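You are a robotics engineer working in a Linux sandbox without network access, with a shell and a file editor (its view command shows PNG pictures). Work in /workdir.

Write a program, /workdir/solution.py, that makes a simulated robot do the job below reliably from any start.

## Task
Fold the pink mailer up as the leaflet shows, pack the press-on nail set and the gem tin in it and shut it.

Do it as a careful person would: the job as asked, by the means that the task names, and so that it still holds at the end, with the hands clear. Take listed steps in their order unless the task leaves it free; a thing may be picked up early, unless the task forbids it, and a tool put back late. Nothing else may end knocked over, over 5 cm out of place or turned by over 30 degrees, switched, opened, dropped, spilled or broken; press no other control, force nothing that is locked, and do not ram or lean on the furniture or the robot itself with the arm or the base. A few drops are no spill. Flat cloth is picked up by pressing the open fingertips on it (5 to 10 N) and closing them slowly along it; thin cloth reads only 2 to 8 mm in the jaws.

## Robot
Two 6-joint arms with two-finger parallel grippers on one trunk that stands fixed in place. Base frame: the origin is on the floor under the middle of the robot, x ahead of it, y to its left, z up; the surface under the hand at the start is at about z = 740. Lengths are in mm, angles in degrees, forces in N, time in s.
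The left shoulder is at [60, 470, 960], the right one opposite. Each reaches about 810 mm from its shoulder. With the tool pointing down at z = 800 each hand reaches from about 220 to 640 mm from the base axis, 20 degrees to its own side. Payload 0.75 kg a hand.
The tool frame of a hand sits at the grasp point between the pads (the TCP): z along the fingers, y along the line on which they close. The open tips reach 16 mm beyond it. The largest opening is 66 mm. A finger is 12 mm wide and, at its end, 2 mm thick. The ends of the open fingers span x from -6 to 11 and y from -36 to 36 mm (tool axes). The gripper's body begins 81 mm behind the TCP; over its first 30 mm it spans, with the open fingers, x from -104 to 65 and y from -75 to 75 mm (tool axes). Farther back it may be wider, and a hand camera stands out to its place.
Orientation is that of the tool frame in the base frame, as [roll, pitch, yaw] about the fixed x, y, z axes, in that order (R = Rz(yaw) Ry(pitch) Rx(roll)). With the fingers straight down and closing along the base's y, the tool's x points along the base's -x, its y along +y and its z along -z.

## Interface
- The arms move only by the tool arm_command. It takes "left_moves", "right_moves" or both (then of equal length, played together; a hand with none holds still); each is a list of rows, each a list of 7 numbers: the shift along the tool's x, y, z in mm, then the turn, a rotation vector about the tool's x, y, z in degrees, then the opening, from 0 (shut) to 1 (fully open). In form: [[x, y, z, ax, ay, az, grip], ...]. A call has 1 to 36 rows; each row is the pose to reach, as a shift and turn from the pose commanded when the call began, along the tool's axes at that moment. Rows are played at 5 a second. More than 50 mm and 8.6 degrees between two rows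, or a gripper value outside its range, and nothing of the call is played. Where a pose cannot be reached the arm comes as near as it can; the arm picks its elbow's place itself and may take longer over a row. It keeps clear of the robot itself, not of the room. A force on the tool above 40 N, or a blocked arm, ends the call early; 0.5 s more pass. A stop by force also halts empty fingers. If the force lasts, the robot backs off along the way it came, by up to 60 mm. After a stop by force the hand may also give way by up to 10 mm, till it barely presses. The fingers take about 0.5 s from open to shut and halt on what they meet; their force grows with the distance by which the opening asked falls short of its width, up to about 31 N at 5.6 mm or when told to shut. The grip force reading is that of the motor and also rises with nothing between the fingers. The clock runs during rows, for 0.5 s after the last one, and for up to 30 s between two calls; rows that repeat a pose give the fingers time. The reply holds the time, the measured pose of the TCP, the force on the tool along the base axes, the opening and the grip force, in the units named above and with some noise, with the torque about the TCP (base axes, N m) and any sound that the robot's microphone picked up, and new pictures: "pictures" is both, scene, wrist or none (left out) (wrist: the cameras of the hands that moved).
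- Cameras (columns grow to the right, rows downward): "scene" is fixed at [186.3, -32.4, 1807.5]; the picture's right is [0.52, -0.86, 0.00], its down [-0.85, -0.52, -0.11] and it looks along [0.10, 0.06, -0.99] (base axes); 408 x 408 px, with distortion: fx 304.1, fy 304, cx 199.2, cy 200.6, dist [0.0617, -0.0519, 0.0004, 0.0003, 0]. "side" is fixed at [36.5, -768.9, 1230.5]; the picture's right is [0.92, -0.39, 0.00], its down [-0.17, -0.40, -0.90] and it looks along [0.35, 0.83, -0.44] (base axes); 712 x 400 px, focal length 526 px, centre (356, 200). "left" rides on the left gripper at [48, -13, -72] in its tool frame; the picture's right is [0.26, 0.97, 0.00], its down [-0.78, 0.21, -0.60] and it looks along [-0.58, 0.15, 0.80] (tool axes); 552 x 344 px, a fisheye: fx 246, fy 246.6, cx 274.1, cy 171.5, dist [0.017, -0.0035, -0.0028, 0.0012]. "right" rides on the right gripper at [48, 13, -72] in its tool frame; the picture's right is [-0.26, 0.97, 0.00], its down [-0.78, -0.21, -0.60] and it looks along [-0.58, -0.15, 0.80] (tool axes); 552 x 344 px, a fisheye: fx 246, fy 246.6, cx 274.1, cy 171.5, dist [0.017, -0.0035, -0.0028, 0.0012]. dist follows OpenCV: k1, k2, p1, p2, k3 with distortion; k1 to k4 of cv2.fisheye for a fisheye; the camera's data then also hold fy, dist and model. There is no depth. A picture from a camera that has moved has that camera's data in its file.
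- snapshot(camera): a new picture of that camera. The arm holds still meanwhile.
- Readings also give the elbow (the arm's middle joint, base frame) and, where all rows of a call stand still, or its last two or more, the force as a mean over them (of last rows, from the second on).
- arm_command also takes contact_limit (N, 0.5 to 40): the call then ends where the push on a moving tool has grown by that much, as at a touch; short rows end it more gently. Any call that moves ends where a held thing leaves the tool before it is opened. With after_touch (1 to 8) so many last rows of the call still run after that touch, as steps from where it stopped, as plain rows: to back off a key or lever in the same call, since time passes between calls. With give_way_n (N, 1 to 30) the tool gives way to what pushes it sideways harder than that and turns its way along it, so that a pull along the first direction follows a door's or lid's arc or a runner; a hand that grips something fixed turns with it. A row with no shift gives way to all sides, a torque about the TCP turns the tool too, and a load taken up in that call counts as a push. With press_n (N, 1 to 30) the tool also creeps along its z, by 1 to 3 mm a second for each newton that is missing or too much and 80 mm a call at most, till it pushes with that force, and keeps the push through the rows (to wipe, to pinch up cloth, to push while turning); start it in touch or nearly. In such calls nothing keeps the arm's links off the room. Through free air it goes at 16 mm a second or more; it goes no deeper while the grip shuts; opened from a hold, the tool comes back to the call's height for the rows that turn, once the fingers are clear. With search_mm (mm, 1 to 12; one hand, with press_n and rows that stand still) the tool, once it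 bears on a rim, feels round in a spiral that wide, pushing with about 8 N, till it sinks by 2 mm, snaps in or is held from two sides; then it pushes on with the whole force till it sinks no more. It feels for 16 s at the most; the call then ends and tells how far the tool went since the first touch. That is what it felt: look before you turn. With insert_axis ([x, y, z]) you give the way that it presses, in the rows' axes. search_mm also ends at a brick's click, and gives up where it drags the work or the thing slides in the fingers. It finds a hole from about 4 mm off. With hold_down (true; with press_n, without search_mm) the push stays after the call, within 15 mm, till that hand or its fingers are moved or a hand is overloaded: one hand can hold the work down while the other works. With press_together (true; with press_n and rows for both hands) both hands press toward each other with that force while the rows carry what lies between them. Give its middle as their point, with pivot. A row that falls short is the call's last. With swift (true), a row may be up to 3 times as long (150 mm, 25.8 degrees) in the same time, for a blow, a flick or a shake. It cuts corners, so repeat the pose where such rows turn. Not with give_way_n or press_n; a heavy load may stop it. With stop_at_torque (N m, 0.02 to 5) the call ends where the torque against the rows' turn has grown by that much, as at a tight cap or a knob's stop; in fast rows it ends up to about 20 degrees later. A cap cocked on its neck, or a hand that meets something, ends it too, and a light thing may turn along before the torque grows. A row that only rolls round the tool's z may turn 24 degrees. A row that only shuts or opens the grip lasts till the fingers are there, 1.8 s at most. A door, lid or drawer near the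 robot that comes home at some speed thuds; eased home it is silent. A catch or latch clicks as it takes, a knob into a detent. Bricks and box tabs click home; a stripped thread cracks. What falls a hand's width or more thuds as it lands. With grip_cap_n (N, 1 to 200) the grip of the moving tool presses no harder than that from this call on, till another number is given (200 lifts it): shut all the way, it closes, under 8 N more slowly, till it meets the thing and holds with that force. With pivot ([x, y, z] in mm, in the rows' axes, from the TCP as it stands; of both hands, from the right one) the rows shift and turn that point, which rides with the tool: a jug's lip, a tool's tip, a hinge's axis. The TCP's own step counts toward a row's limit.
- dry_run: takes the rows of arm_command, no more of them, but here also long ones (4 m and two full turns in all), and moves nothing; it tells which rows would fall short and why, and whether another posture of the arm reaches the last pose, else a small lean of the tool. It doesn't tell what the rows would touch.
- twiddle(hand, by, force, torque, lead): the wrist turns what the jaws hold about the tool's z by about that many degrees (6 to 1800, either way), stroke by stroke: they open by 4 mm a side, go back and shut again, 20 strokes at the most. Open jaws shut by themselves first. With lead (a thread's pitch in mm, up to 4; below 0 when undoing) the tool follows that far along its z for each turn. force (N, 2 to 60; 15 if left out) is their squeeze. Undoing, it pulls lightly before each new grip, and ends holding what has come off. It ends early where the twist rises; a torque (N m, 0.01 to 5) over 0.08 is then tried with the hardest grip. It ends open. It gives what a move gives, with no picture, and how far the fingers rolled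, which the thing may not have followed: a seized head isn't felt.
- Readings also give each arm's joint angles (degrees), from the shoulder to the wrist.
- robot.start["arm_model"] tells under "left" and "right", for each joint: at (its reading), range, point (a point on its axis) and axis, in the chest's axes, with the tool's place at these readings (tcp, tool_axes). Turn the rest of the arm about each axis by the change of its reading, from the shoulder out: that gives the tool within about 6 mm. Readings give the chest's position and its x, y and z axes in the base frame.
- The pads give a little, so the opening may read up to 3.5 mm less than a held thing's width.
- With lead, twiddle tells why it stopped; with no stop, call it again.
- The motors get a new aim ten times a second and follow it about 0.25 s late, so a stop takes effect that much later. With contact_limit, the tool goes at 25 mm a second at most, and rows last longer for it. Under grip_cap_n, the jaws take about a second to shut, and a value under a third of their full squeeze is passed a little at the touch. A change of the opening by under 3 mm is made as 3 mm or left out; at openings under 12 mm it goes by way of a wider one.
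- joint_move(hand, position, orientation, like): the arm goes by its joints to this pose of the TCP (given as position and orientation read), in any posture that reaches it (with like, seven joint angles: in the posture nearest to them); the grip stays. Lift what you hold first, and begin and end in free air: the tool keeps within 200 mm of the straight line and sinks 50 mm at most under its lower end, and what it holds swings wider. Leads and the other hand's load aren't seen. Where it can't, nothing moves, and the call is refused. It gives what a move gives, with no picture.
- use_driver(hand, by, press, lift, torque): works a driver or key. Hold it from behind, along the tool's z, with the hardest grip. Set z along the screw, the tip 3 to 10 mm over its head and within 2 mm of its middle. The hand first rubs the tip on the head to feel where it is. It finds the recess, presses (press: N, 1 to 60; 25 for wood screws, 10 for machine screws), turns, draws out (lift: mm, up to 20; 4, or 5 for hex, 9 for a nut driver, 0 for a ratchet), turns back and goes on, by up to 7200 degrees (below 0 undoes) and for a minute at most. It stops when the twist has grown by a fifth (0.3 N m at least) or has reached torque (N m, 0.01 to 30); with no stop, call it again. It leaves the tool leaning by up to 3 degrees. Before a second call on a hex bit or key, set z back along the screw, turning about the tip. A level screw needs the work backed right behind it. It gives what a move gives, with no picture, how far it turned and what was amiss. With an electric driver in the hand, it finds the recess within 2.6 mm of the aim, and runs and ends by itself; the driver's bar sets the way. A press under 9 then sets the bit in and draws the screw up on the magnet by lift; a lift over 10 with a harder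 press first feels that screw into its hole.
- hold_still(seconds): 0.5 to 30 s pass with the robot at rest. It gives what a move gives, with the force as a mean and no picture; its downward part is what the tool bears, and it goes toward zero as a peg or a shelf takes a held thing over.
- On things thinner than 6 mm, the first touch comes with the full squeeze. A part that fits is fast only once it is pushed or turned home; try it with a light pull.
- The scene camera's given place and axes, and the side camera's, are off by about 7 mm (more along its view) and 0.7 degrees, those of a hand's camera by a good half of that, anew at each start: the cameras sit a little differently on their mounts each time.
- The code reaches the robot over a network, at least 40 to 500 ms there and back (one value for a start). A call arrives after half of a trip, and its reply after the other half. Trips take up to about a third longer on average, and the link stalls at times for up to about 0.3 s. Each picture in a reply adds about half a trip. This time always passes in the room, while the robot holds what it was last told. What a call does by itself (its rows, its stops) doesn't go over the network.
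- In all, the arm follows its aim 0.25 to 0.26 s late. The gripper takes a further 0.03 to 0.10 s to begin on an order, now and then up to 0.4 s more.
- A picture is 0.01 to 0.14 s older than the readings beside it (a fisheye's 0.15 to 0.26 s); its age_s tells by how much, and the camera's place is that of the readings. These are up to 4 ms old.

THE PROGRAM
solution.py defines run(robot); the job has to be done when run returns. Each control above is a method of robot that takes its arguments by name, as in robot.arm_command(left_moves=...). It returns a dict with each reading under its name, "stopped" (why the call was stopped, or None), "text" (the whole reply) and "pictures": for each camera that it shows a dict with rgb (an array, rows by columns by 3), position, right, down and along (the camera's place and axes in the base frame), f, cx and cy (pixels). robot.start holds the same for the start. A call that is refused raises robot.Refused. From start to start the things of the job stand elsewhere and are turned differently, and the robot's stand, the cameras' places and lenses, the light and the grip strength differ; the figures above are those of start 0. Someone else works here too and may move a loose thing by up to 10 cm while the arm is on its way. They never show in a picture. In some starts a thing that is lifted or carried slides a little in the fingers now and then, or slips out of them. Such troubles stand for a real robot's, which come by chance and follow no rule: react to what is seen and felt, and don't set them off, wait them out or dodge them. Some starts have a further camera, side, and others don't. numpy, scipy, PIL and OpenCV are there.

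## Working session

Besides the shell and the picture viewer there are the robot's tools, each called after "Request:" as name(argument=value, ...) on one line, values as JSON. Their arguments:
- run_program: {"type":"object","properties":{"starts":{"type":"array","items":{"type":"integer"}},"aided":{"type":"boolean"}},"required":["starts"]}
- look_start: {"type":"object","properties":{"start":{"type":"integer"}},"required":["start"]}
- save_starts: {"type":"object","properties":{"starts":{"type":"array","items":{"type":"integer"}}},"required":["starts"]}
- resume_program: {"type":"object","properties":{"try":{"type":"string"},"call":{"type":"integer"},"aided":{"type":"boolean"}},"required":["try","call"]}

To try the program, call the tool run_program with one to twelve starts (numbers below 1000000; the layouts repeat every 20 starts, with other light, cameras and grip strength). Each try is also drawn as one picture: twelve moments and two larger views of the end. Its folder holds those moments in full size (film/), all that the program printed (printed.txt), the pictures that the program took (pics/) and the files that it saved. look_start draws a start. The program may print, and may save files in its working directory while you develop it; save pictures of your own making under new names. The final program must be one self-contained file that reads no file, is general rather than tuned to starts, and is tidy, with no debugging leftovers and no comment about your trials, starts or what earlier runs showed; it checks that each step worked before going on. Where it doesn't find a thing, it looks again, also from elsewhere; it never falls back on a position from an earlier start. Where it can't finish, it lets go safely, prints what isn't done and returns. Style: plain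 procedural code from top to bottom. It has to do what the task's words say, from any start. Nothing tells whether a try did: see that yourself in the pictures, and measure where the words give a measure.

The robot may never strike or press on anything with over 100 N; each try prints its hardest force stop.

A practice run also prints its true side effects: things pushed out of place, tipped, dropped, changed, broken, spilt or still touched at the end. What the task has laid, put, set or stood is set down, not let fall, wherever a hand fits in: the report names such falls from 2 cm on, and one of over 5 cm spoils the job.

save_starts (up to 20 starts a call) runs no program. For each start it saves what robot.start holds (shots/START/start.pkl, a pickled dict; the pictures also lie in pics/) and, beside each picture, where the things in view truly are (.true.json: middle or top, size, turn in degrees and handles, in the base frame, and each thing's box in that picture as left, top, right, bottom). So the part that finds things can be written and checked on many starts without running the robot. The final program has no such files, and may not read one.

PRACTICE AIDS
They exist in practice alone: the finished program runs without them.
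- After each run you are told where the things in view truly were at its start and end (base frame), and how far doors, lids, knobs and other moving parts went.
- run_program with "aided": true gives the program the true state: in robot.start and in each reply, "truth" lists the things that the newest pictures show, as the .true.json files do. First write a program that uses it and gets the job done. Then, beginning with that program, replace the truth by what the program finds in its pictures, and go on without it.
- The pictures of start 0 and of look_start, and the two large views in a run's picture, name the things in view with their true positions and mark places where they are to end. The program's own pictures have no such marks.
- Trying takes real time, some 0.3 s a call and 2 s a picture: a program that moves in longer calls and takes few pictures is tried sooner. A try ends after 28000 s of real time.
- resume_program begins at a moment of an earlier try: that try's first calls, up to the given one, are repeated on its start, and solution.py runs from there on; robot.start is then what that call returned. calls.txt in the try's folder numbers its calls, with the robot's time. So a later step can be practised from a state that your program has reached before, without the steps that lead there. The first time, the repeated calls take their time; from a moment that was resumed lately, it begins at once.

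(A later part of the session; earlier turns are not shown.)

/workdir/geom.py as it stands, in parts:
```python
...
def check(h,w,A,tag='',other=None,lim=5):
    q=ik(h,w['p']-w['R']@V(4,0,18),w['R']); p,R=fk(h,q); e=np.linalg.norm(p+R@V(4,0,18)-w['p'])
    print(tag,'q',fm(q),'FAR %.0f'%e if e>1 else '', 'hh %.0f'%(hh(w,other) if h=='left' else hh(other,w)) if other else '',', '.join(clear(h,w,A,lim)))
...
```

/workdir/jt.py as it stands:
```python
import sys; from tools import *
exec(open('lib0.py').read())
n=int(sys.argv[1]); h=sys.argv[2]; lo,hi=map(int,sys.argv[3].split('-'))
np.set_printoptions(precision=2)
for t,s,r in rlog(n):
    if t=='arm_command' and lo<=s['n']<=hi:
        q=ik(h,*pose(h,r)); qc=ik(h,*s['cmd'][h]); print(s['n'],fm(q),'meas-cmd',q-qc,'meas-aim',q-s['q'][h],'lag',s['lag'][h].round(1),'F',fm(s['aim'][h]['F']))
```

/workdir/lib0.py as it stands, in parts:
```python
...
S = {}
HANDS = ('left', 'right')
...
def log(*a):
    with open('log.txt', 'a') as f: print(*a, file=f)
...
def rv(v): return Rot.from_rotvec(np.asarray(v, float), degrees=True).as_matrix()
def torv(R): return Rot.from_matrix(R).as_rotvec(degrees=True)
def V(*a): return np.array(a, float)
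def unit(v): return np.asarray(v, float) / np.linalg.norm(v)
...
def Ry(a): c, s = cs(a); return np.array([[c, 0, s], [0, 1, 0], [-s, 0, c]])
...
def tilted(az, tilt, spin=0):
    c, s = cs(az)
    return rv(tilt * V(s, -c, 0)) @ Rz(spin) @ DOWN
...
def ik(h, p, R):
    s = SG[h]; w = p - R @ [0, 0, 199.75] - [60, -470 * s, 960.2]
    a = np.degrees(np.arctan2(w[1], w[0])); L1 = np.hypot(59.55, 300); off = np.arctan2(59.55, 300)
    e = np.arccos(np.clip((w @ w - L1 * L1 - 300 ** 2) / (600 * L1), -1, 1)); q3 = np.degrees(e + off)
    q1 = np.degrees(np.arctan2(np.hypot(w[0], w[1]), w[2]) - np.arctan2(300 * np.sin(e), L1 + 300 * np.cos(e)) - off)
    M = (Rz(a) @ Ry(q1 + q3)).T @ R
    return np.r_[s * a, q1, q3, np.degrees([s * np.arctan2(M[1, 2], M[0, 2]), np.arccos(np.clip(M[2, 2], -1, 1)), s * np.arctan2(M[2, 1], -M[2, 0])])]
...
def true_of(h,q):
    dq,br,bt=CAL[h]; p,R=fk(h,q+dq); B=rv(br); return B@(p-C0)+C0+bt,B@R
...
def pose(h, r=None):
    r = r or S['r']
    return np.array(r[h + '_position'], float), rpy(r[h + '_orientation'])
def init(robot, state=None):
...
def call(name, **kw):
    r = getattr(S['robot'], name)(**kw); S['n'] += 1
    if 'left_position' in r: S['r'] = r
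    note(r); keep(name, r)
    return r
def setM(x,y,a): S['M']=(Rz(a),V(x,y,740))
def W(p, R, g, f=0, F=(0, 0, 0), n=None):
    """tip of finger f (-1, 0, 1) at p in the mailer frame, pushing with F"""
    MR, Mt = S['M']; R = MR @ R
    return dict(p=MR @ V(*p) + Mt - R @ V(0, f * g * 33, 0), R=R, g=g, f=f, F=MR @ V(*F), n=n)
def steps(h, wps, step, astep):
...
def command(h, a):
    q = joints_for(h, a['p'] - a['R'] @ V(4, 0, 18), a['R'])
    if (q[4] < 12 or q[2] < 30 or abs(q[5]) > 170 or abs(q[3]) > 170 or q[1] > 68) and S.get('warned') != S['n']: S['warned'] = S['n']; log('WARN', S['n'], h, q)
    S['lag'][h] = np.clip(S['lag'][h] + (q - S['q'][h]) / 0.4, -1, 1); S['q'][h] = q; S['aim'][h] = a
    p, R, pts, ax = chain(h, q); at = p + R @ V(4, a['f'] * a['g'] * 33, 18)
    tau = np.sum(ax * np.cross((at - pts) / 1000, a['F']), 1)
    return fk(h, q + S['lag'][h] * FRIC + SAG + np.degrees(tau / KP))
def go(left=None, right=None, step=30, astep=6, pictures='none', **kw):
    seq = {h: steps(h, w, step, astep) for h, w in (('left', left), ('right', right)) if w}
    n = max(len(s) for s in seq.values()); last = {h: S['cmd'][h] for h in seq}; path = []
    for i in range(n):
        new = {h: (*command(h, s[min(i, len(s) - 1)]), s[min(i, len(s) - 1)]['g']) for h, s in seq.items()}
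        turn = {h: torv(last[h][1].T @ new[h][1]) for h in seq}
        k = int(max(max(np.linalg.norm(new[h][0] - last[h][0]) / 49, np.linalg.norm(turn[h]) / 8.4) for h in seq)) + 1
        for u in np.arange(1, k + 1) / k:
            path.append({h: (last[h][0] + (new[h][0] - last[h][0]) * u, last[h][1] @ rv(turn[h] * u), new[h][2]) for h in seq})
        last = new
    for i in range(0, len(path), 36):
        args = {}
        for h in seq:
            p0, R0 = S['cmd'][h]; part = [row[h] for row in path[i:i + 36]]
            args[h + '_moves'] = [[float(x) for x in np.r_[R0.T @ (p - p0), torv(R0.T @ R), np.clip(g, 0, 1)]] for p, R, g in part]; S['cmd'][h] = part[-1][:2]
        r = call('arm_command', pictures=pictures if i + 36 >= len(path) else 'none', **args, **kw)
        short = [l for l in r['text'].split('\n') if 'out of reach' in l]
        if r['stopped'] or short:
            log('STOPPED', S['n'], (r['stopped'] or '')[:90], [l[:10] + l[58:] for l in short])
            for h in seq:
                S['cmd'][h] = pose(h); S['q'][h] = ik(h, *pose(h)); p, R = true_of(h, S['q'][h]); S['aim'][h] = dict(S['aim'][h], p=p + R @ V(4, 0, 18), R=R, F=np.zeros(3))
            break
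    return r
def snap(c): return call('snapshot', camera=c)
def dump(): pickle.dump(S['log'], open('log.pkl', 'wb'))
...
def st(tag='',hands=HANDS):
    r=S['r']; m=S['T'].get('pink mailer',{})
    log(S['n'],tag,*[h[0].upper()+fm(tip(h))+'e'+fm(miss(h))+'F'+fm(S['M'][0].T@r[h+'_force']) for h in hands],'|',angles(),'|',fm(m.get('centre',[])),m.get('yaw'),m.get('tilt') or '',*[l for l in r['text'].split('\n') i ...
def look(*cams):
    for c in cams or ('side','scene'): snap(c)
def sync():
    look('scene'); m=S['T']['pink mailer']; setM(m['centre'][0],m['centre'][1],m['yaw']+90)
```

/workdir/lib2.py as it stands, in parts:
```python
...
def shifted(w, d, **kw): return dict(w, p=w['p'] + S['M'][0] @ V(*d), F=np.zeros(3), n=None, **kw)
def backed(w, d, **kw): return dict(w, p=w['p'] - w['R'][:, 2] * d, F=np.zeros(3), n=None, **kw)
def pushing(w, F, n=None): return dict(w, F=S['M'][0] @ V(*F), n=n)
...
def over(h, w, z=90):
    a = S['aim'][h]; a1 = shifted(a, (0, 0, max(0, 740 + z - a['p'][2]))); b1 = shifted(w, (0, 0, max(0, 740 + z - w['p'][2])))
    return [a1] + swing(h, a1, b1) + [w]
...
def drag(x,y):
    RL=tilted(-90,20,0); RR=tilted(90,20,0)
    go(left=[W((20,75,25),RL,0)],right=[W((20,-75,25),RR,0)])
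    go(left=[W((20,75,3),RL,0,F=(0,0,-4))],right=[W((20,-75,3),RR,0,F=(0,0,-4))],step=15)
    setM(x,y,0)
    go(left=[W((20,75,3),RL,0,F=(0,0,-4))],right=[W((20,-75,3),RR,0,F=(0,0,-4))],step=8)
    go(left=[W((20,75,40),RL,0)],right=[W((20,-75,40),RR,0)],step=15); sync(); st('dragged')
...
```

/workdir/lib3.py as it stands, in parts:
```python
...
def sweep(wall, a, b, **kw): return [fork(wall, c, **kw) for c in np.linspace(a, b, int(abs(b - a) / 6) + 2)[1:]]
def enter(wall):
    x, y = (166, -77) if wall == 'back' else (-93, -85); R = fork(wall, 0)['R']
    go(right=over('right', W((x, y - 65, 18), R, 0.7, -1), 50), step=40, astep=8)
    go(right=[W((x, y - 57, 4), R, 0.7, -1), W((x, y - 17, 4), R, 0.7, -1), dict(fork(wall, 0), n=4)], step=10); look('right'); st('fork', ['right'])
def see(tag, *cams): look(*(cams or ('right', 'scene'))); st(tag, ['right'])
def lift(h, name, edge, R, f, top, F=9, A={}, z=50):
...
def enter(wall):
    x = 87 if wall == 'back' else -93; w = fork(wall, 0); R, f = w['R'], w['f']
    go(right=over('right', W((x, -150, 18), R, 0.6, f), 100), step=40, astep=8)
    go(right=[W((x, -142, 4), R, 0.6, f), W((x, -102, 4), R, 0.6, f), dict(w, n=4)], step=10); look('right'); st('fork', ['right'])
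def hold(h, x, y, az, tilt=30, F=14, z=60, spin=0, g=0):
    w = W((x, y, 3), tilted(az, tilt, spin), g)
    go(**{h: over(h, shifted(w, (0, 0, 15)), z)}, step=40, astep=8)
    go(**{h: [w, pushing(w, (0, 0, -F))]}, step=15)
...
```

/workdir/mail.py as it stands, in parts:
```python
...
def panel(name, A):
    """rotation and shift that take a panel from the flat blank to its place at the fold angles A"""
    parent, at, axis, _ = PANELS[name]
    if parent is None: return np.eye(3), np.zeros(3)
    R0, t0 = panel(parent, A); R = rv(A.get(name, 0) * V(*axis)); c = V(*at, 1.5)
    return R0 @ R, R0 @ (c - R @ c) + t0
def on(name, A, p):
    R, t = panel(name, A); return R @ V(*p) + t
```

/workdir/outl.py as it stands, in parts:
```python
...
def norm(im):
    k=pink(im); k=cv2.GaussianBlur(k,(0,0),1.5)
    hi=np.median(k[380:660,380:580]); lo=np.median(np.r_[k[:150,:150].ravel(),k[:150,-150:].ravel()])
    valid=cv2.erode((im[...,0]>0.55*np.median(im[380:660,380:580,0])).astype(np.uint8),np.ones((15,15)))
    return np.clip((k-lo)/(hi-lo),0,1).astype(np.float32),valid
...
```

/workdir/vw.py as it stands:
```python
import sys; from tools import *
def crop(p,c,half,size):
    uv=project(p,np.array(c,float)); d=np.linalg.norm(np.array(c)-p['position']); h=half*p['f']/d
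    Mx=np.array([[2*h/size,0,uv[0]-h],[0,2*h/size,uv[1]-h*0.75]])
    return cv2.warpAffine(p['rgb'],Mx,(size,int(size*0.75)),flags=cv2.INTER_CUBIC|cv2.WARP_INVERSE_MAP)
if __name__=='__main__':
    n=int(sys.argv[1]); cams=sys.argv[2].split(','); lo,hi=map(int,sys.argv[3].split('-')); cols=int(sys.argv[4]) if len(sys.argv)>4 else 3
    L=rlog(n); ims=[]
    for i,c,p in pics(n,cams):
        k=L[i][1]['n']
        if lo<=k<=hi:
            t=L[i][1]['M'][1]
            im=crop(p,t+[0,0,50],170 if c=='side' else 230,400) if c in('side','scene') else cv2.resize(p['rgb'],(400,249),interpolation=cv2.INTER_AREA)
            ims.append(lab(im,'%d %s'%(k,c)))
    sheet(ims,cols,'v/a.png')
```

```bash
cd /workdir; cat >> lib3.py <<'EOF'
def tk(a, y=-60, F=0.9, gap=0): return W(on('tuck', {'back': a}, (222, y, np.interp(a, [50, 90, 130], [-14, -9, -4]) - gap)), tilted(np.interp(a, [50, 160], [88, 105]), 62, 90), 0, F=panel('back', {'back': a})[0][:, 2] * F)
EOF
cat > e17.py <<'EOF'
def main(robot):
    init(robot); setM(347,48,8.2)
    drag(357,-5); drag(355,0)
    go(right=[W((60,-160,60),tilted(90,15),1)])
    hold('left',0,20,-90,20,F=20,spin=180,z=110,g=1); sync(); st('hold')
    lift('right',('bear',-1),(80,-133),tilted(90,15),-1,55,F=7); sync()
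    lift('right',('fear',-1),(-80,-133),tilted(90,15),-1,55,F=7); sync()
    hold('left',0,143,-90,35,F=22,spin=90,z=70,g=1); sync(); look('left'); st('hold')
    enter('back'); last=0
    for a in (30,60,90,112):
        go(right=sweep('back',last,a),astep=8); see('a%d %.1f'%(a,S['r']['right_opening']),'side','scene'); last=a
    go(right=sweep('back',112,60,gap=22,F=0)); go(right=[backed(S['aim']['right'],70)]); see('rest'); sync()
    go(right=over('right',tk(50,-150,0),170),step=40,astep=8)
    go(right=[tk(50,-60,0)],step=15); see('behind','right','side')
    last=50
    for a in (100,135,163):
        go(right=[tk(b) for b in np.linspace(last,a,6)[1:]],step=15); see('to %d'%a,'scene','side'); last=a
    go(right=[tk(b,F=0) for b in range(150,75,-10)]+[tk(80,-150,0)],step=20); see('back','scene','side','left'); sync()
    enter('front'); last=0
    for a in (30,60,90,112,135,162):
        go(right=sweep('front',last,a),astep=8); see('a%d %.1f'%(a,S['r']['right_opening']),'right','scene'); last=a
    go(right=sweep('front',162,85,gap=35,F=0,deep=5)); go(right=[backed(S['aim']['right'],70)]); see('rest','right','scene','side','left'); sync()
EOF
./mk e17.py
```

```text
(no output)
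```

Request:
run_program(starts=[18], aided=true)

```text
start 18: the program ran to its end; ended at 179 s after 108 calls; force stops 2, the hardest at 40 N; side effects: none; picture: runs/017_start18/film.png
truly, at the start (base frame, mm): pink mailer middle [347.0, 48.0, 741.0], turned -82.0 degrees; press-on nail set middle [299.0, -318.0, 748.0], turned -120.0 degrees; pink mailer inside top [351.0, 49.0, 743.0], turned -82.0 degrees; gem tin middle [313.0, 308.0, 748.0], turned -62.0 degrees; pink mailer right inner wall middle [373.0, -133.0, 741.0], turned to -0.0 degrees (shut 90.0, open 0.0); pink mailer right wall top middle [369.0, -101.0, 741.0], turned to -0.0 degrees (shut 90.0, open 0.0); pink mailer right outer wall middle [364.0, -69.0, 741.0], turned to -0.0 degrees (shut 90.0, open 0.0); pink mailer right front ear middle [284.0, -70.0, 741.0], turned to -0.0 degrees (shut 90.0, open 0.0); pink mailer right back ear middle [441.0, -47.0, 741.0], turned to 0.0 degrees (shut 90.0, open 0.0); pink mailer left wall top middle [325.0, 197.0, 741.0], turned to -0.0 degrees (shut 90.0, open 0.0); pink mailer left inner wall middle [321.0, 229.0, 741.0], turned to -0.0 degrees (shut 90.0, open 0.0); pink mailer left outer wall middle [330.0, 165.0, 741.0], turned to -0.0 degrees (shut 90.0, open 0.0); pink mailer left back ear middle [410.0, 166.0, 741.0], turned to 0.0 degrees (shut 90.0, open 0.0); pink mailer right lid wing middle [520.0, -26.0, 741.0], turned to 0.0 degrees (shut 90.0, open 0.0); pink mailer left front ear middle [253.0, 143.0, 741.0], turned to -0.0 degrees (shut 90.0, open 0.0); pink mailer left lid wing middle [492.0, 169.0, 741.0], turned to 0.0 degrees (shut 90.0, open 0.0)
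truly, at the end (base frame, mm): pink mailer middle [383.0, 26.0, 742.0], turned -89.0 degrees; press-on nail set middle [299.0, -318.0, 748.0], turned -120.0 degrees; pink mailer inside top [387.0, 26.0, 744.0], turned -89.0 degrees; gem tin middle [313.0, 308.0, 748.0], turned -62.0 degrees; pink mailer left outer wall middle [381.0, 144.0, 742.0], turned to 0.1 degrees (shut 90.0, open 0.0); pink mailer left wall top middle [380.0, 177.0, 743.0], turned to 0.5 degrees (shut 90.0, open 0.0); pink mailer left front ear middle [307.0, 132.0, 761.0], turned to -9.1 degrees (shut 90.0, open 0.0); pink mailer left inner wall middle [379.0, 209.0, 743.0], turned to -0.0 degrees (shut 90.0, open 0.0); pink mailer right front ear middle [317.0, -82.0, 767.0], turned to 12.5 degrees (shut 90.0, open 0.0); pink mailer left back ear middle [454.0, 135.0, 759.0], turned to 0.6 degrees (shut 90.0, open 0.0); pink mailer right inner wall middle [386.0, -157.0, 743.0], turned to 0.0 degrees (shut 90.0, open 0.0); pink mailer right wall top middle [385.0, -125.0, 742.0], turned to 0.0 degrees (shut 90.0, open 0.0); pink mailer right outer wall middle [385.0, -92.0, 742.0], turned to 0.1 degrees (shut 90.0, open 0.0); pink mailer front wall middle [311.0, 25.0, 764.0], turned to 44.9 degrees (shut 90.0, open 0.0); pink mailer back wall middle [457.0, 27.0, 760.0], turned to 40.2 degrees (shut 90.0, open 0.0); pink mailer left lid wing middle [517.0, 127.0, 811.0], turned to 0.8 degrees (shut 90.0, open 0.0)
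truly, parts that move: pink mailer right inner wall turns from 90 (shut) to 0 (open) degrees: -0 at the start, -0 to -0 on the way, 0 at the end; pink mailer right wall top turns from 90 (shut) to 0 (open) degrees: -0 at the start, -0 to -0 on the way, 0 at the end; pink mailer right outer wall turns from 90 (shut) to 0 (open) degrees: -0 at the start, -0.2 to 0.3 on the way, 0.1 at the end; pink mailer right front ear turns from 90 (shut) to 0 (open) degrees: -0 at the start, -0.3 to 49.9 on the way, 12.5 at the end; pink mailer right back ear turns from 90 (shut) to 0 (open) degrees: 0 at the start, -5.4 to 51.3 on the way, 6.1 at the end; pink mailer left wall top turns from 90 (shut) to 0 (open) degrees: -0 at the start, -0 to 1.1 on the way, 0.5 at the end; pink mailer left inner wall turns from 90 (shut) to 0 (open) degrees: -0 at the start, -0 to -0 on the way, -0 at the end; pink mailer left outer wall turns from 90 (shut) to 0 (open) degrees: -0 at the start, -0.3 to 4.4 on the way, 0.1 at the end
```

```bash
cd /workdir; cat runs/017*/log.txt | cut -c1-170
```

```text
5 dragged L(21 65 37)e(-0 1 -3)F(2 -2 -6) R(14 -89 37)e(-3 -3 -3)F(3 4 -5) |  | (358 5 742) -88.0 
10 dragged L(21 75 39)e(2 2 -1)F(2 -3 -6) R(12 -81 36)e(-4 -4 -4)F(2 2 -5) |  | (358 2 742) -89.0 
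15 hold L(1 22 15)e(2 -0 12)F(-3 6 35) R(58 -159 58)e(-1 -1 -2)F(4 3 -4) |  | (359 0 741) -89.0 
STOPPED 18 stopped in row 3 (left hand): the force on the tool passed its limit at 40 N (the readings []
21 ('bear', -1) lifted R(80 -117 37)e(0 -4 -3)F(-1 -6 -0) | rbe=51 | (359 0 741) -89.0 
24 ('bear', -1) left R(79 -133 43)e(-1 -3 -3)F(11 9 -4) | rbe=24 | (359 0 741) -89.0 
31 ('fear', -1) lifted R(-79 -117 39)e(1 -4 -2)F(0 -4 -4) | rfe=50 rbe=24 | (359 -1 741) -89.0 
34 ('fear', -1) left R(-80 -132 45)e(0 -2 -1)F(5 9 -4) | rfe=23 rbe=24 | (359 -1 741) -89.0 
40 hold L(3 135 7)e(-0 -2 4)F(-4 6 31) R(-77 -138 46)e(0 -3 1)F(2 4 -5) | rfe=23 rbe=24 | (356 5 742) -89.0 
44 fork R(89 -92 7)e(1 -1 1)F(-4 -4 4) | rfe=23 rbe=35 | (356 5 744) -89.0 2
47 a30 8.4 R(83 -88 26)e(-1 2 4)F(7 5 -6) | bw=33 low=3 lfe=3 rfe=23 rbe=27 | (360 5 747) -88.0 3
50 a60 7.5 R(72 -88 33)e(1 -3 1)F(9 2 -7) | bw=62 low=3 lfe=2 rfe=23 rbe=15 | (360 5 746) -88.0 3
STOPPED 51 stopped in row 6 (right hand): the held thing left the tool; the commanded pose is now the []
53 a90 6.4 R(59 -89 35)e(0 0 0)F(-4 -2 1) | bw=82 low=2 lfe=2 rfe=23 rbe=4 | (358 4 746) -89.0 3
STOPPED 54 stopped in row 3 (right hand): the held thing left the tool; the commanded pose is now the []
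56 a112 6.7 R(44 -86 32)e(0 0 0)F(-2 -1 0) | bw=90 rfe=23 rbe=-5 | (350 5 743) -91.0 1
60 rest R(70 -143 68)e(-1 -1 -2)F(6 2 -6) | bw=48 rfe=23 rbe=6 | (343 8 742) -94.0 
66 behind R(171 -60 120)e(-2 0 -2)F(-9 -7 3) | bw=43 rfe=23 rbe=6 | (344 9 742) -93.0 
69 to 100 R(27 -62 168)e(-4 -2 -3)F(8 6 -4) | bw=43 rfe=23 rbe=6 | (344 9 741) -93.0 
72 to 135 R(-66 -63 122)e(-1 -3 -4)F(2 1 4) | bw=43 rfe=23 rbe=6 | (344 9 741) -93.0 
75 to 163 R(-110 -65 54)e(-0 -5 -3)F(1 0 4) | bw=43 rfe=23 rbe=6 | (344 9 741) -93.0 
79 back R(90 -151 167)e(-2 -1 -0)F(8 4 -4) | bw=43 rfe=23 rbe=6 | (344 9 741) -93.0 
STOPPED 82 stopped in row 7 (right hand): the force on the tool passed its limit at 40 N (the reading []
83 fork R(-90 -114 4)e(0 0 0)F(1 6 -4) | bw=43 rfe=23 rbe=6 | (344 9 742) -93.0 
86 a30 9.9 R(-90 -91 30)e(0 -1 6)F(3 6 -6) | fw=25 bw=43 lfe=-6 rfe=36 rbe=6 | (350 4 745) -103.0 2
89 a60 9.0 R(-72 -90 37)e(3 -6 1)F(-4 -3 -5) | fw=55 bw=41 low=2 lfe=-12 rfe=28 rbe=6 | (354 7 746) -104.0 3
92 a90 8.7 R(-48 -90 44)e(6 -7 2)F(-3 -3 -4) | fw=75 bw=41 low=4 lfe=-21 rfe=11 rbe=6 | (366 13 749) -99.0 5
95 a112 8.4 R(-31 -92 37)e(8 -10 -2)F(-5 -5 3) | fw=84 bw=41 low=3 lfe=-26 rbe=6 | (374 16 747) -94.0 3
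98 a135 35.1 R(-14 -91 24)e(12 -14 -5)F(-4 -2 6) | fw=53 bw=41 lfe=-10 rfe=6 rbe=6 | (398 23 742) -84.0 
101 a162 34.2 R(-5 -90 12)e(9 -12 -2)F(-7 -7 13) | fw=51 bw=41 lfe=-10 rfe=2 rbe=6 | (402 28 742) -82.0 
107 rest R(-55 -141 86)e(1 -7 -0)F(3 5 -4) | fw=45 bw=40 lfe=-9 rfe=12 rbe=6 | (383 26 742) -89.0 1
```

```bash
cd /workdir; python vw.py 17 side,left 38-80 4; python jt.py 17 right 80-83 | cut -c1-200
```

```text
81 (48 25 139 129 37 -76) meas-cmd [-0.11 -0.39  0.51  0.44  0.17 -0.89] meas-aim [ 0.04 -0.04  0.34  0.69  0.42 -1.19] lag [ 0.5  1.  -0.7  1.   1.  -1. ] F (0 0 0)
82 (52 30 132 132 34 -74) meas-cmd [ 0.04 -3.34  3.41  4.56 -1.22 -1.89] meas-aim [-0.26 -2.99  3.11  4.31 -0.97 -1.59] lag [-1.  1. -1. -1.  1.  1.] F (0 0 0)
```

View /workdir/v/a.png

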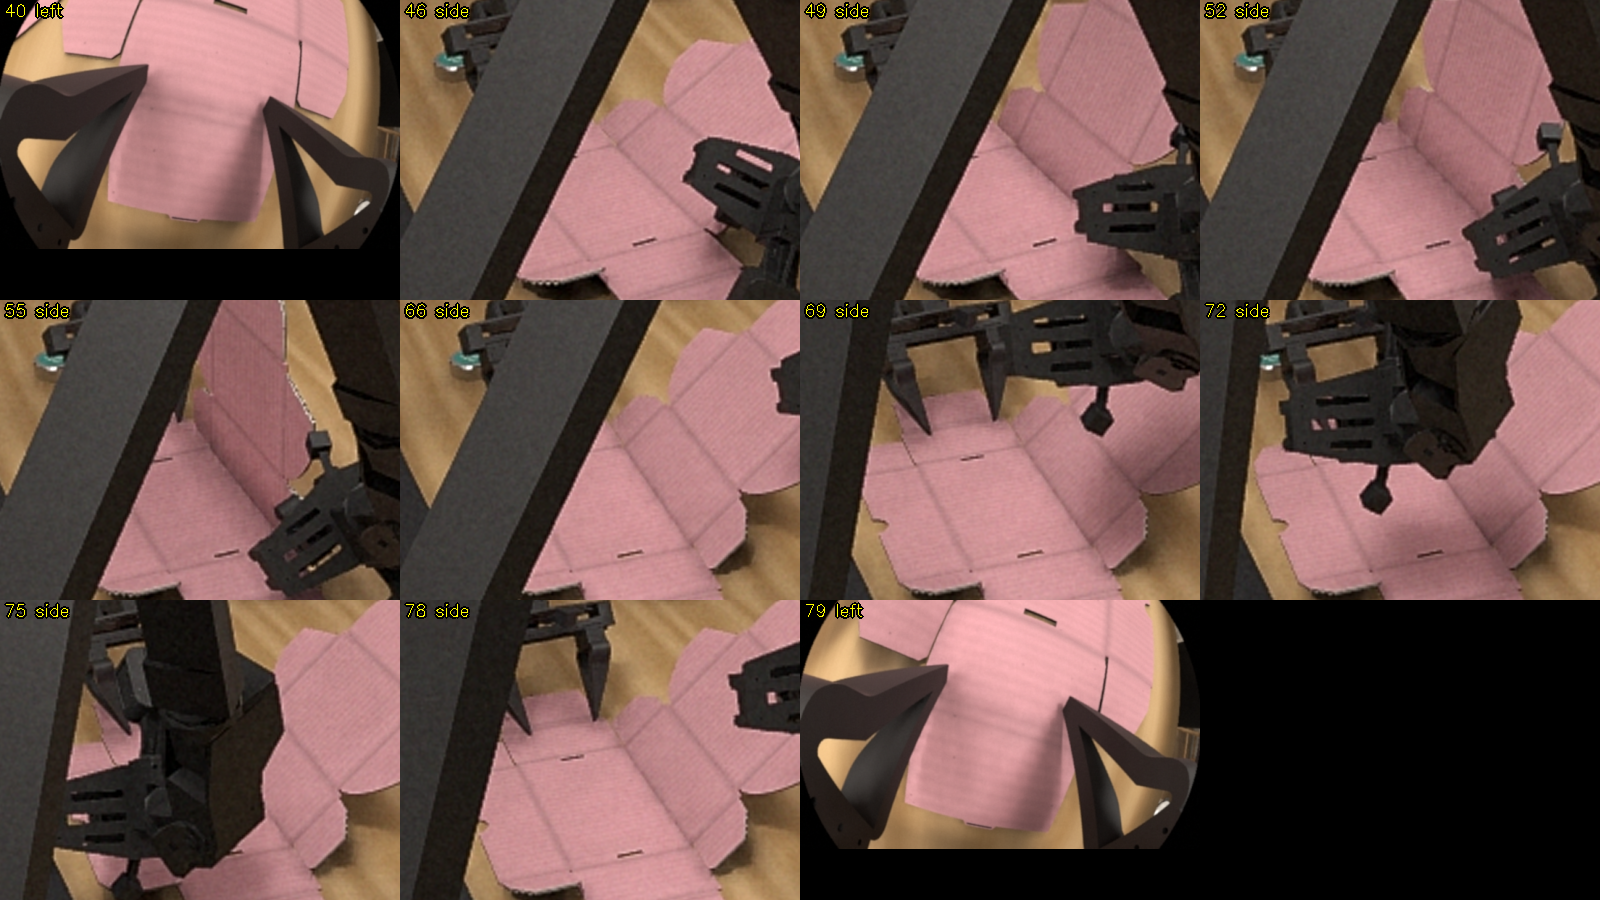

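```bash
cd /workdir; python - <<'EOF'
s=open('lib0.py').read()
a=s.index("    for i in range(0, len(path), 36):"); b=s.index("def snap(c)")
s=s[:a]+'''    i = 0
    while i < len(path):
        args = {}; j = min(i + 36, len(path))
        for h in seq:
            p0, R0 = S['cmd'][h]; part = [row[h] for row in path[i:j]]
            args[h + '_moves'] = [[float(x) for x in np.r_[R0.T @ (p - p0), torv(R0.T @ R), np.clip(g, 0, 1)]] for p, R, g in part]; S['cmd'][h] = part[-1][:2]
        r = call('arm_command', pictures=pictures if j == len(path) else 'none', **args, **kw)
        short = [l for l in r['text'].split('\\n') if 'out of reach' in l]
        if r['stopped'] and 'left the tool' in r['stopped']:
            i += int(r['stopped'].split('row ')[1].split()[0]) - 1; log('left tool', S['n'], i)
            for h in seq: S['cmd'][h] = pose(h)
            k = int(max(max(np.linalg.norm(path[i][h][0] - pose(h)[0]) / 49, np.linalg.norm(torv(pose(h)[1].T @ path[i][h][1])) / 8.4) for h in seq)) + 1
            path[i:i] = [{h: (pose(h)[0] + (path[i][h][0] - pose(h)[0]) * u, pose(h)[1] @ rv(torv(pose(h)[1].T @ path[i][h][1]) * u), path[i][h][2]) for h in seq} for u in np.arange(1, k) / k]
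            continue
        if r['stopped'] or short:
            log('STOPPED', S['n'], (r['stopped'] or '')[:90], [l[:10] + l[58:] for l in short])
            for h in seq:
                S['cmd'][h] = pose(h); S['q'][h] = ik(h, *pose(h)); p, R = true_of(h, S['q'][h]); S['aim'][h] = dict(S['aim'][h], p=p + R @ V(4, 0, 18), R=R, F=np.zeros(3))
            break
        i = j
    return r
'''+s[b:]
open('lib0.py','w').write(s)
EOF
cat >> lib3.py <<'EOF'
def fork(wall, a, gap=None, F=None, deep=None):
    """outer finger behind the wall where the ear hangs on it, inner finger before the ear"""
    k, u, flip = (1, 36, 1) if wall == 'back' else (-1, 42, 1)
    t = np.interp(a, [0, 50, 120, 160], [46, 57, 57, 50] if k > 0 else [46, 50, 48, 45])
    gap = gap or np.interp(a, [0, 112, 128], [7, 7, 35])
    deep = np.interp(a, [0, 30, 70, 112, 125], [-8, -4, 4, 4, 10]) if deep is None else deep
    F = np.interp(a, [0, 10, 110, 130, 160], [0, 2, 3, 5, 8]) if F is None else F
    z = tilted(90 + k * np.interp(a, [60, 90, 115, 130], [0, 8, 8, 0]), t)[:, 2]; Rw, tw = panel(wall, {wall: a})
    n = panel(wall, {wall: np.interp(a, [0, 10, 80, 112, 160], [0, 22, 90, 115, 105])})[0][:, 2]; n = unit(n - z * (n @ z))
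    p = Rw @ V(k * (51.5 + u), -85, 0) + tw; d = z * deep
    if a > 90: d = d - Rw[:, 2] * (d @ Rw[:, 2])
    y = n * flip
    return W(p + d, np.c_[np.cross(y, z), y, z], gap / 66, -flip, F=Rw[:, 2] * F)
EOF
cat > p1.py <<'EOF'
from geom import *
exec(open('lib2.py').read()); exec(open('lib3.py').read())
setM(368,0,0)
h1=W((25,35,3),tilted(-90,20,180),0); h2=W((25,35,3),Ry(-28)@tilted(-90,20,180),0)
for a in (110,130,145,160): check('left',h1,{'front':a},'h1 %d'%a)
for a in (90,100,105): check('left',h2,{'front':88,'back':a},'h2 %d'%a)
for a in (0,20,50,80,105):
    w=fork('back',a); d=panel('back',{'back':a})[0].T@-w['R'][:,2]
    check('right',w,{'front':88,'back':a,('bear',-1):np.degrees(np.arctan2(d[2],-d[1]))+2},'b%d'%a,h2,lim=3)
w=fork('front',0); check('right',W((-93,-150,18),w['R'],0.6,-1),{},'enter',h1)
w=fork('back',0); check('right',W((87,-150,18),w['R'],0.6,-1),{'front':88},'enter',h2)
EOF
python p1.py
```

```text
h1 110 q (48 44 84 22 39 -148)   tip+1/floor 0, tip-1/floor 0
h1 130 q (48 44 84 22 39 -148)   tip+1/floor 0, tip-1/floor 0
h1 145 q (48 44 84 22 39 -148)   tip+1/floor 0, fin+1/front 5, tip-1/floor 0, fin-1/front 2
h1 160 q (48 44 84 22 39 -148)   tip+1/floor 0, fin+1/front 5, tip-1/floor 0, fin-1/front 3
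h2 90 q (57 40 100 -56 13 -76)   d405/front 5, tip+1/floor 0, fin+1/floor 5, tip-1/floor 0, fin-1/floor 2
h2 100 q (57 40 100 -56 13 -76)   d405/front 5, eye/lid 0, eye/wingL 0, tip+1/floor 0, fin+1/floor 5, tip-1/floor 0, fin-1/floor 2
h2 105 q (57 40 100 -56 13 -76)   d405/front 5, eye/lid 0, eye/wingL 0, tip+1/floor 0, fin+1/floor 5, tip-1/floor 0, fin-1/floor 2
b0 q (29 47 92 72 41 -28)  hh 125 fin+1/bearR 3, tip-1/bearR 0, fin-1/bearR 0
b20 q (29 46 94 79 43 -73)  hh 120 tip+1/bearR 0, fin+1/bearR 0, tip-1/bearR 0, fin-1/bearR 0
b50 q (28 45 98 89 48 -109)  hh 120 tip+1/bearR 1, fin+1/bearR 0, tip-1/back 0, tip-1/bearR 0, fin-1/bearR 0, fin-1/wingR 0
b80 q (29 44 99 85 51 -131)  hh 110 tip+1/bearR 2, fin+1/bearR 0, tip-1/back 0, tip-1/bearR 0, fin-1/back 2, fin-1/bearR 0, fin-1/wingR 0
b105 q (29 43 100 84 52 -148)  hh 109 tip+1/back 3, tip+1/bearR 2, fin+1/bearR 2, fin+1/wingR 0, tip-1/back 0, tip-1/bearR 1, fin-1/bearR 1
enter q (39 25 135 109 36 -64)  hh 146 
enter q (24 40 99 70 44 -31)  hh 155 
```

```bash
cd /workdir; cat >> lib3.py <<'EOF'
def hold(h, x, y, R, F=14, z=60, g=0):
    w = W((x, y, 4), R, g)
    go(**{h: over(h, shifted(w, (0, 0, 15)), z)}, step=40, astep=8)
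    go(**{h: [w, pushing(w, (0, 0, -F))]}, step=15)
EOF
cat > e18.py <<'EOF'
def main(robot):
    init(robot); setM(347,48,8.2)
    drag(370,-5); drag(368,0)
    go(right=[W((60,-160,60),tilted(90,15),1)])
    hold('left',-17,30,Ry(-12)@tilted(-90,10,180),F=24,z=110); sync(); st('hold')
    lift('right',('bear',-1),(80,-133),tilted(90,15),-1,55,F=7); sync()
    enter('back'); last=0
    for a in (40,75,108):
        go(right=sweep('back',last,a),astep=8); see('a%d %.1f'%(a,S['r']['right_opening']),'side','scene'); last=a
    go(right=sweep('back',108,55,gap=24,F=0,deep=0)); go(right=[backed(S['aim']['right'],70)]); see('rest'); sync()
    hold('left',25,35,tilted(-90,20,180),F=24,z=25); sync(); st('hold')
    lift('right',('fear',-1),(-80,-133),tilted(90,15),-1,55,F=7,z=110); sync()
    enter('front'); last=0
    for a in (40,80,112,135,163):
        go(right=sweep('front',last,a),astep=8); see('a%d %.1f'%(a,S['r']['right_opening']),'right','scene'); last=a
    go(right=sweep('front',163,85,gap=35,F=0,deep=5)); go(right=[backed(S['aim']['right'],70)]); see('rest','right','scene','side'); sync()
    hold('left',0,145,tilted(-90,35,90),F=20,z=100); sync(); look('left'); st('hold')
    go(right=over('right',tk(42,-150,0),170),step=40,astep=8)
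    go(right=[tk(42,-60,0)],step=15); see('behind','right','side')
    last=42
    for a in (100,135,158):
        go(right=[tk(b) for b in np.linspace(last,a,6)[1:]],step=15); see('to %d'%a,'scene','side','left'); last=a
    go(right=[tk(b,F=0) for b in range(150,65,-10)]+[tk(70,-150,0)],step=20); see('back','scene','side','left'); sync()
EOF
./mk e18.py
```

```text
(no output)
```

Request:
run_program(starts=[18], aided=true)

```text
start 18: the program ran to its end; ended at 172 s after 105 calls; force stops 0; side effects: none; picture: runs/018_start18/film.png
truly, at the start (base frame, mm): pink mailer middle [347.0, 48.0, 741.0], turned -82.0 degrees; press-on nail set middle [299.0, -318.0, 748.0], turned -120.0 degrees; pink mailer inside top [351.0, 49.0, 743.0], turned -82.0 degrees; gem tin middle [313.0, 308.0, 748.0], turned -62.0 degrees; pink mailer right inner wall middle [373.0, -133.0, 741.0], turned to -0.0 degrees (shut 90.0, open 0.0); pink mailer right wall top middle [369.0, -101.0, 741.0], turned to -0.0 degrees (shut 90.0, open 0.0); pink mailer right outer wall middle [364.0, -69.0, 741.0], turned to -0.0 degrees (shut 90.0, open 0.0); pink mailer right front ear middle [284.0, -70.0, 741.0], turned to -0.0 degrees (shut 90.0, open 0.0); pink mailer right back ear middle [441.0, -47.0, 741.0], turned to 0.0 degrees (shut 90.0, open 0.0); pink mailer left wall top middle [325.0, 197.0, 741.0], turned to -0.0 degrees (shut 90.0, open 0.0); pink mailer left inner wall middle [321.0, 229.0, 741.0], turned to -0.0 degrees (shut 90.0, open 0.0); pink mailer left outer wall middle [330.0, 165.0, 741.0], turned to -0.0 degrees (shut 90.0, open 0.0); pink mailer left back ear middle [410.0, 166.0, 741.0], turned to 0.0 degrees (shut 90.0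, open 0.0); pink mailer right lid wing middle [520.0, -26.0, 741.0], turned to 0.0 degrees (shut 90.0, open 0.0); pink mailer left front ear middle [253.0, 143.0, 741.0], turned to -0.0 degrees (shut 90.0, open 0.0); pink mailer left lid wing middle [492.0, 169.0, 741.0], turned to 0.0 degrees (shut 90.0, open 0.0)
truly, at the end (base frame, mm): pink mailer middle [401.0, 20.0, 741.0], turned -71.0 degrees; press-on nail set middle [299.0, -318.0, 748.0], turned -120.0 degrees; pink mailer inside top [405.0, 21.0, 743.0], turned -71.0 degrees; gem tin middle [313.0, 308.0, 748.0], turned -62.0 degrees; pink mailer left wall top middle [353.0, 163.0, 742.0], turned to -0.0 degrees (shut 90.0, open 0.0); pink mailer left inner wall middle [342.0, 193.0, 742.0], turned to -0.0 degrees (shut 90.0, open 0.0); pink mailer left outer wall middle [363.0, 132.0, 742.0], turned to 0.2 degrees (shut 90.0, open 0.0); pink mailer left back ear middle [435.0, 145.0, 760.0], turned to 0.0 degrees (shut 90.0, open 0.0); pink mailer left front ear middle [298.0, 98.0, 760.0], turned to 0.0 degrees (shut 90.0, open 0.0); pink mailer right lid wing middle [559.0, -30.0, 815.0], turned to 0.0 degrees (shut 90.0, open 0.0); pink mailer right back ear middle [500.0, -59.0, 765.0], turned to 15.7 degrees (shut 90.0, open 0.0); pink mailer left lid wing middle [495.0, 156.0, 815.0], turned to 0.0 degrees (shut 90.0, open 0.0); pink mailer back wall middle [471.0, 44.0, 761.0], turned to 42.2 degrees (shut 90.0, open 0.0); pink mailer front wall middle [332.0, -4.0, 761.0], turned to 41.0 degrees (shut 90.0, open 0.0); pink mailer right wall top middle [450.0, -123.0, 742.0], turned to 0.0 degrees (shut 90.0, open 0.0); pink mailer lid middle [527.0, 63.0, 814.0], turned to -0.5 degrees (shut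 90.0, open 0.0)
truly, parts that move: pink mailer right inner wall turns from 90 (shut) to 0 (open) degrees: -0 at the start, -0 to -0 on the way, -0 at the end; pink mailer right wall top turns from 90 (shut) to 0 (open) degrees: -0 at the start, -0 to -0 on the way, 0 at the end; pink mailer right outer wall turns from 90 (shut) to 0 (open) degrees: -0 at the start, -0 to 0.4 on the way, 0 at the end; pink mailer right front ear turns from 90 (shut) to 0 (open) degrees: -0 at the start, -14.1 to 52.3 on the way, -3 at the end; pink mailer right back ear turns from 90 (shut) to 0 (open) degrees: 0 at the start, -0.4 to 46.1 on the way, 15.7 at the end; pink mailer left wall top turns from 90 (shut) to 0 (open) degrees: -0 at the start, -0 to -0 on the way, -0 at the end; pink mailer left inner wall turns from 90 (shut) to 0 (open) degrees: -0 at the start, -0 to -0 on the way, -0 at the end; pink mailer left outer wall turns from 90 (shut) to 0 (open) degrees: -0 at the start, -0 to 0.4 on the way, 0.2 at the end
```

```bash
cd /workdir; cat runs/018*/log.txt | cut -c1-170
```

```text
5 dragged L(26 63 36)e(-1 1 -4)F(0 -0 -6) R(17 -91 36)e(-3 -3 -4)F(4 4 -5) |  | (366 7 741) -87.0 
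10 dragged L(20 73 38)e(-2 -0 -2)F(-0 -1 -6) R(13 -80 35)e(-7 -3 -5)F(-1 -0 -5) |  | (367 2 742) -89.0 
14 hold L(-16 33 5)e(1 3 1)F(1 -2 28) R(57 -161 57)e(-3 -1 -3)F(5 3 -4) |  | (367 2 741) -89.0 
20 ('bear', -1) lifted R(80 -120 34)e(0 -7 -7)F(-4 -9 1) | rbe=46 | (367 2 741) -89.0 
23 ('bear', -1) left R(79 -130 42)e(-1 -0 -4)F(12 10 -4) | rbe=22 | (367 2 741) -89.0 
27 fork R(89 -93 5)e(2 -2 -1)F(-8 -6 5) | rbe=39 | (367 2 741) -89.0 
30 a40 9.9 R(83 -92 19)e(1 -5 -5)F(8 3 -9) | bw=33 rbe=32 | (369 3 741) -88.0 
33 a75 8.4 R(68 -92 27)e(6 -10 -6)F(4 -4 -9) | bw=66 rbe=16 | (369 3 742) -87.0 
36 a108 7.5 R(52 -91 31)e(10 -10 -3)F(14 0 -7) | bw=99 | (369 3 741) -88.0 
40 rest R(71 -141 69)e(-2 2 1)F(6 4 -6) | bw=46 rbe=16 | (368 3 741) -88.0 
44 hold L(31 32 4)e(3 1 -0)F(-3 3 23) R(70 -148 69)e(-3 2 1)F(5 2 -6) | bw=46 rbe=16 | (365 7 741) -88.0 
50 ('fear', -1) lifted R(-79 -115 39)e(1 -2 -1)F(0 -6 -2) | bw=46 rfe=52 rbe=16 | (365 7 741) -88.0 
53 ('fear', -1) left R(-80 -130 45)e(-0 -1 -1)F(5 7 -3) | bw=46 rfe=25 rbe=16 | (365 7 741) -88.0 
57 fork R(-90 -91 6)e(4 0 1)F(2 -1 3) | fw=2 bw=46 rfe=39 rbe=16 | (365 7 741) -88.0 
60 a40 9.3 R(-85 -91 26)e(0 -4 -2)F(-1 -3 -10) | fw=38 bw=45 rfe=32 rbe=16 | (363 8 742) -90.0 
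left tool 61 6
64 a80 7.8 R(-60 -86 37)e(1 -4 -3)F(-4 -3 -7) | fw=70 bw=45 rfe=8 rbe=16 | (370 9 743) -87.0 2
67 a112 8.1 R(-33 -87 38)e(6 -5 -1)F(-4 -4 4) | fw=80 bw=44 rfe=-14 rbe=16 | (383 12 743) -81.0 2
70 a135 34.8 R(-19 -86 24)e(7 -9 -5)F(-7 -5 4) | fw=51 bw=43 rbe=16 | (402 19 743) -70.0 1
73 a163 34.5 R(-7 -83 12)e(7 -6 -2)F(-8 -5 12) | fw=52 bw=43 rfe=-7 rbe=16 | (409 23 742) -68.0 
78 rest R(-64 -134 84)e(-2 -0 -2)F(4 4 -6) | fw=41 bw=42 rfe=-3 rbe=16 | (401 20 741) -71.0 
84 hold L(8 136 15)e(8 -9 11)F(-1 1 2) R(-140 -111 86)e(-3 -0 -0)F(2 1 -5) | fw=41 bw=42 rfe=-3 rbe=16 | (401 20 741) -71.0 
WARN 84 right [ 22.9  64.4  27.6  61.5  85.1 -66.5]
STOPPED 85  ['right hand row 33 (row 33: joint 2 at its end (1 is at the shoulder); short by 11.0 mm and 0.0 degrees)']
WARN 85 right [ 21.7  76.9  11.2  59.1  89.7 -91. ]
STOPPED 86  ['right hand row 1 (row 1: joint 2 at its end (1 is at the shoulder); short by 8.0 mm and 1.0 degrees)']
88 behind R(119 -153 128)e(0 0 0)F(-14 -0 2) | fw=41 bw=42 rfe=-3 rbe=16 | (401 20 741) -71.0 
WARN 88 right [ 21.9  77.3  11.2  59.   89.3 -90.4]
STOPPED 89  ['right hand row 1 (row 1: joint 2 at its end (1 is at the shoulder); short by 8.0 mm and 1.0 degrees)']
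92 to 100 R(119 -145 126)e(0 0 0)F(-17 -1 2) | fw=41 bw=42 rfe=-3 rbe=16 | (401 20 741) -71.0 
96 to 135 R(-68 -57 119)e(-2 3 -7)F(10 2 -5) | fw=41 bw=42 rfe=-3 rbe=16 | (401 20 741) -71.0 
100 to 158 R(-105 -58 65)e(-1 2 -6)F(1 -1 3) | fw=41 bw=42 rfe=-3 rbe=16 | (401 20 741) -71.0 
WARN 100 right [ 29.6  69.2  20.6  59.4  86.8 -85.9]
104 back R(108 -150 143)e(-14 -0 -14)F(14 -0 -4) | fw=41 bw=42 rfe=-3 rbe=16 | (401 20 741) -71.0 
```

```bash
cd /workdir; python - <<'EOF'
s=open('lib0.py').read()
a=s.index("def go(left=None"); b=s.index("def snap(c)")
s=s[:a]+'''def between(a, b):
    turn = {h: torv(a[h][1].T @ b[h][1]) for h in HANDS}
    k = int(max(max(np.linalg.norm(b[h][0] - a[h][0]) / 49, np.linalg.norm(turn[h]) / 8.4) for h in HANDS)) + 1
    return [{h: (a[h][0] + (b[h][0] - a[h][0]) * u, a[h][1] @ rv(turn[h] * u), b[h][2]) for h in HANDS} for u in np.arange(1, k + 1) / k]
def go(left=None, right=None, step=30, astep=6, pictures='none', **kw):
    seq = {h: steps(h, w or [dict(S['aim'][h], n=1)], step, astep) for h, w in (('left', left), ('right', right))}
    path = [{h: (*command(h, s[min(i, len(s) - 1)]), s[min(i, len(s) - 1)]['g']) for h, s in seq.items()} for i in range(max(len(s) for s in seq.values()))]
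    while path:
        rows = []; which = []
        for i, row in enumerate(path):
            new = between(rows[-1] if rows else S['cmd'], row); rows += new; which += [i] * len(new)
        args = {}; n = min(36, len(rows))
        for h in HANDS:
            p0, R0 = S['cmd'][h]; part = [row[h] for row in rows[:n]]
            if dict(left=left, right=right)[h] or np.linalg.norm(part[-1][0] - p0) > 0.2:
                args[h + '_moves'] = [[float(x) for x in np.r_[R0.T @ (p - p0), torv(R0.T @ R), np.clip(g, 0, 1)]] for p, R, g in part]; S['cmd'][h] = part[-1][:2]
        r = call('arm_command', pictures=pictures if n == len(rows) else 'none', **args, **kw)
        short = [l for l in r['text'].split('\\n') if 'out of reach' in l]
        if r['stopped']: S['cmd'] = {h: pose(h) for h in HANDS}
        if r['stopped'] and 'left the tool' in r['stopped']:
            path = path[which[int(r['stopped'].split('row ')[1].split()[0]) - 1]:]; log('left tool', S['n'])
            continue
        if r['stopped'] or short:
            log('STOPPED', S['n'], (r['stopped'] or '')[:90], [l[:10] + l[58:] for l in short])
            for h, w in (('left', left), ('right', right)):
                if w: S['cmd'][h] = pose(h); S['q'][h] = ik(h, *pose(h)); p, R = true_of(h, S['q'][h]); S['aim'][h] = dict(S['aim'][h], p=p + R @ V(4, 0, 18), R=R, F=np.zeros(3))
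            break
        path = path[which[n]:] if n < len(rows) else []
    return r
'''+s[b:]
open('lib0.py','w').write(s)
EOF
cat >> lib3.py <<'EOF'
def fork(wall, a, gap=None, F=None, deep=None, az=0, n0=0):
    """outer finger behind the wall where the ear hangs on it, inner finger before the ear"""
    k, u = (1, 37) if wall == 'back' else (-1, 42)
    t = np.interp(a, [0, 50, 120, 160], [46, 57, 57, 50] if k > 0 else [46, 50, 48, 45])
    gap = gap or np.interp(a, [0, 30, 112, 128], [10, 13, 13, 35])
    deep = np.interp(a, [0, 20, 60, 120], [-8, 2, 7, 10]) if deep is None else deep
    F = np.interp(a, [0, 10, 110, 130, 160], [0, 4.5, 4.5, 6, 9]) if F is None else F
    z = tilted(90 + k * az, t)[:, 2]; Rw, tw = panel(wall, {wall: a})
    n = panel(wall, {wall: min(a, 105)})[0][:, 2]; n = unit(n - z * (n @ z))
    p = Rw @ V(k * (51.5 + u), -85, -n0) + tw; d = z * deep
    if d @ Rw[:, 2] > 0: d = d - Rw[:, 2] * (d @ Rw[:, 2])
    return W(p + d, np.c_[np.cross(n, z), n, z], gap / 66, -1, F=Rw[:, 2] * F)
def flatten(wall, a):
    go(right=[fork(wall, a, az=6), dict(fork(wall, a, az=12, gap=4.5, deep=2), n=4), dict(fork(wall, a, az=12, gap=4.5, deep=2), n=3)]); see('flat %.1f %.1f' % (S['r']['right_opening'], S['r']['right_finger_force']), 'side', 'right')
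    go(right=[dict(fork(wall, a, az=8, gap=14), n=2)])
EOF
cat > e19.py <<'EOF'
def main(robot):
    init(robot); setM(347,48,8.2)
    drag(370,-5); drag(368,0)
    go(right=[W((60,-160,60),tilted(90,15),1)])
    hold('left',-17,30,Ry(-12)@tilted(-90,10,180),F=24,z=110); sync(); st('hold')
    lift('right',('bear',-1),(80,-133),tilted(90,15),-1,55,F=7); sync()
    enter('back'); last=0
    for a in (45,100):
        go(right=sweep('back',last,a),astep=8); see('a%d %.1f'%(a,S['r']['right_opening']),'side','scene'); last=a
    flatten('back',100)
    go(right=[fork('back',a,gap=30,F=F,az=az,deep=4,n0=n0) for a,F,az,n0 in ((90,3,8,0),(75,1,16,0),(60,0,25,3),(46,0,32,9))]); see('open','side','right')
    go(right=[backed(S['aim']['right'],65)]); see('rest'); sync()
    hold('left',25,35,tilted(-90,20,180),F=24,z=25); sync(); st('hold')
    lift('right',('fear',-1),(-80,-133),tilted(90,15),-1,55,F=7,z=110); sync()
    enter('front'); last=0
    for a in (45,94):
        go(right=sweep('front',last,a),astep=8); see('a%d %.1f'%(a,S['r']['right_opening']),'right','scene'); last=a
    flatten('front',94)
    for a in (130,163):
        go(right=sweep('front',last,a),astep=8); see('a%d %.1f'%(a,S['r']['right_opening']),'right','scene'); last=a
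    go(right=sweep('front',163,80,gap=35,F=0,deep=5)); go(right=[backed(S['aim']['right'],70)]); see('rest','right','scene','side'); sync()
    hold('left',0,145,tilted(-90,35,90),F=20,z=100); sync(); look('left'); st('hold')
    go(right=over('right',tk(42,-150,0),170),step=40,astep=8)
    go(right=[tk(42,-60,0)],step=15); see('behind','right','side')
    last=42
    for a in (100,135,158):
        go(right=[tk(b) for b in np.linspace(last,a,6)[1:]],step=15); see('to %d'%a,'scene','side','left'); last=a
    go(right=[tk(b,F=0) for b in range(150,65,-10)]+[tk(70,-150,0)],step=20); see('back','scene','side','left'); sync()
EOF
./mk e19.py
```

```text
(no output)
```

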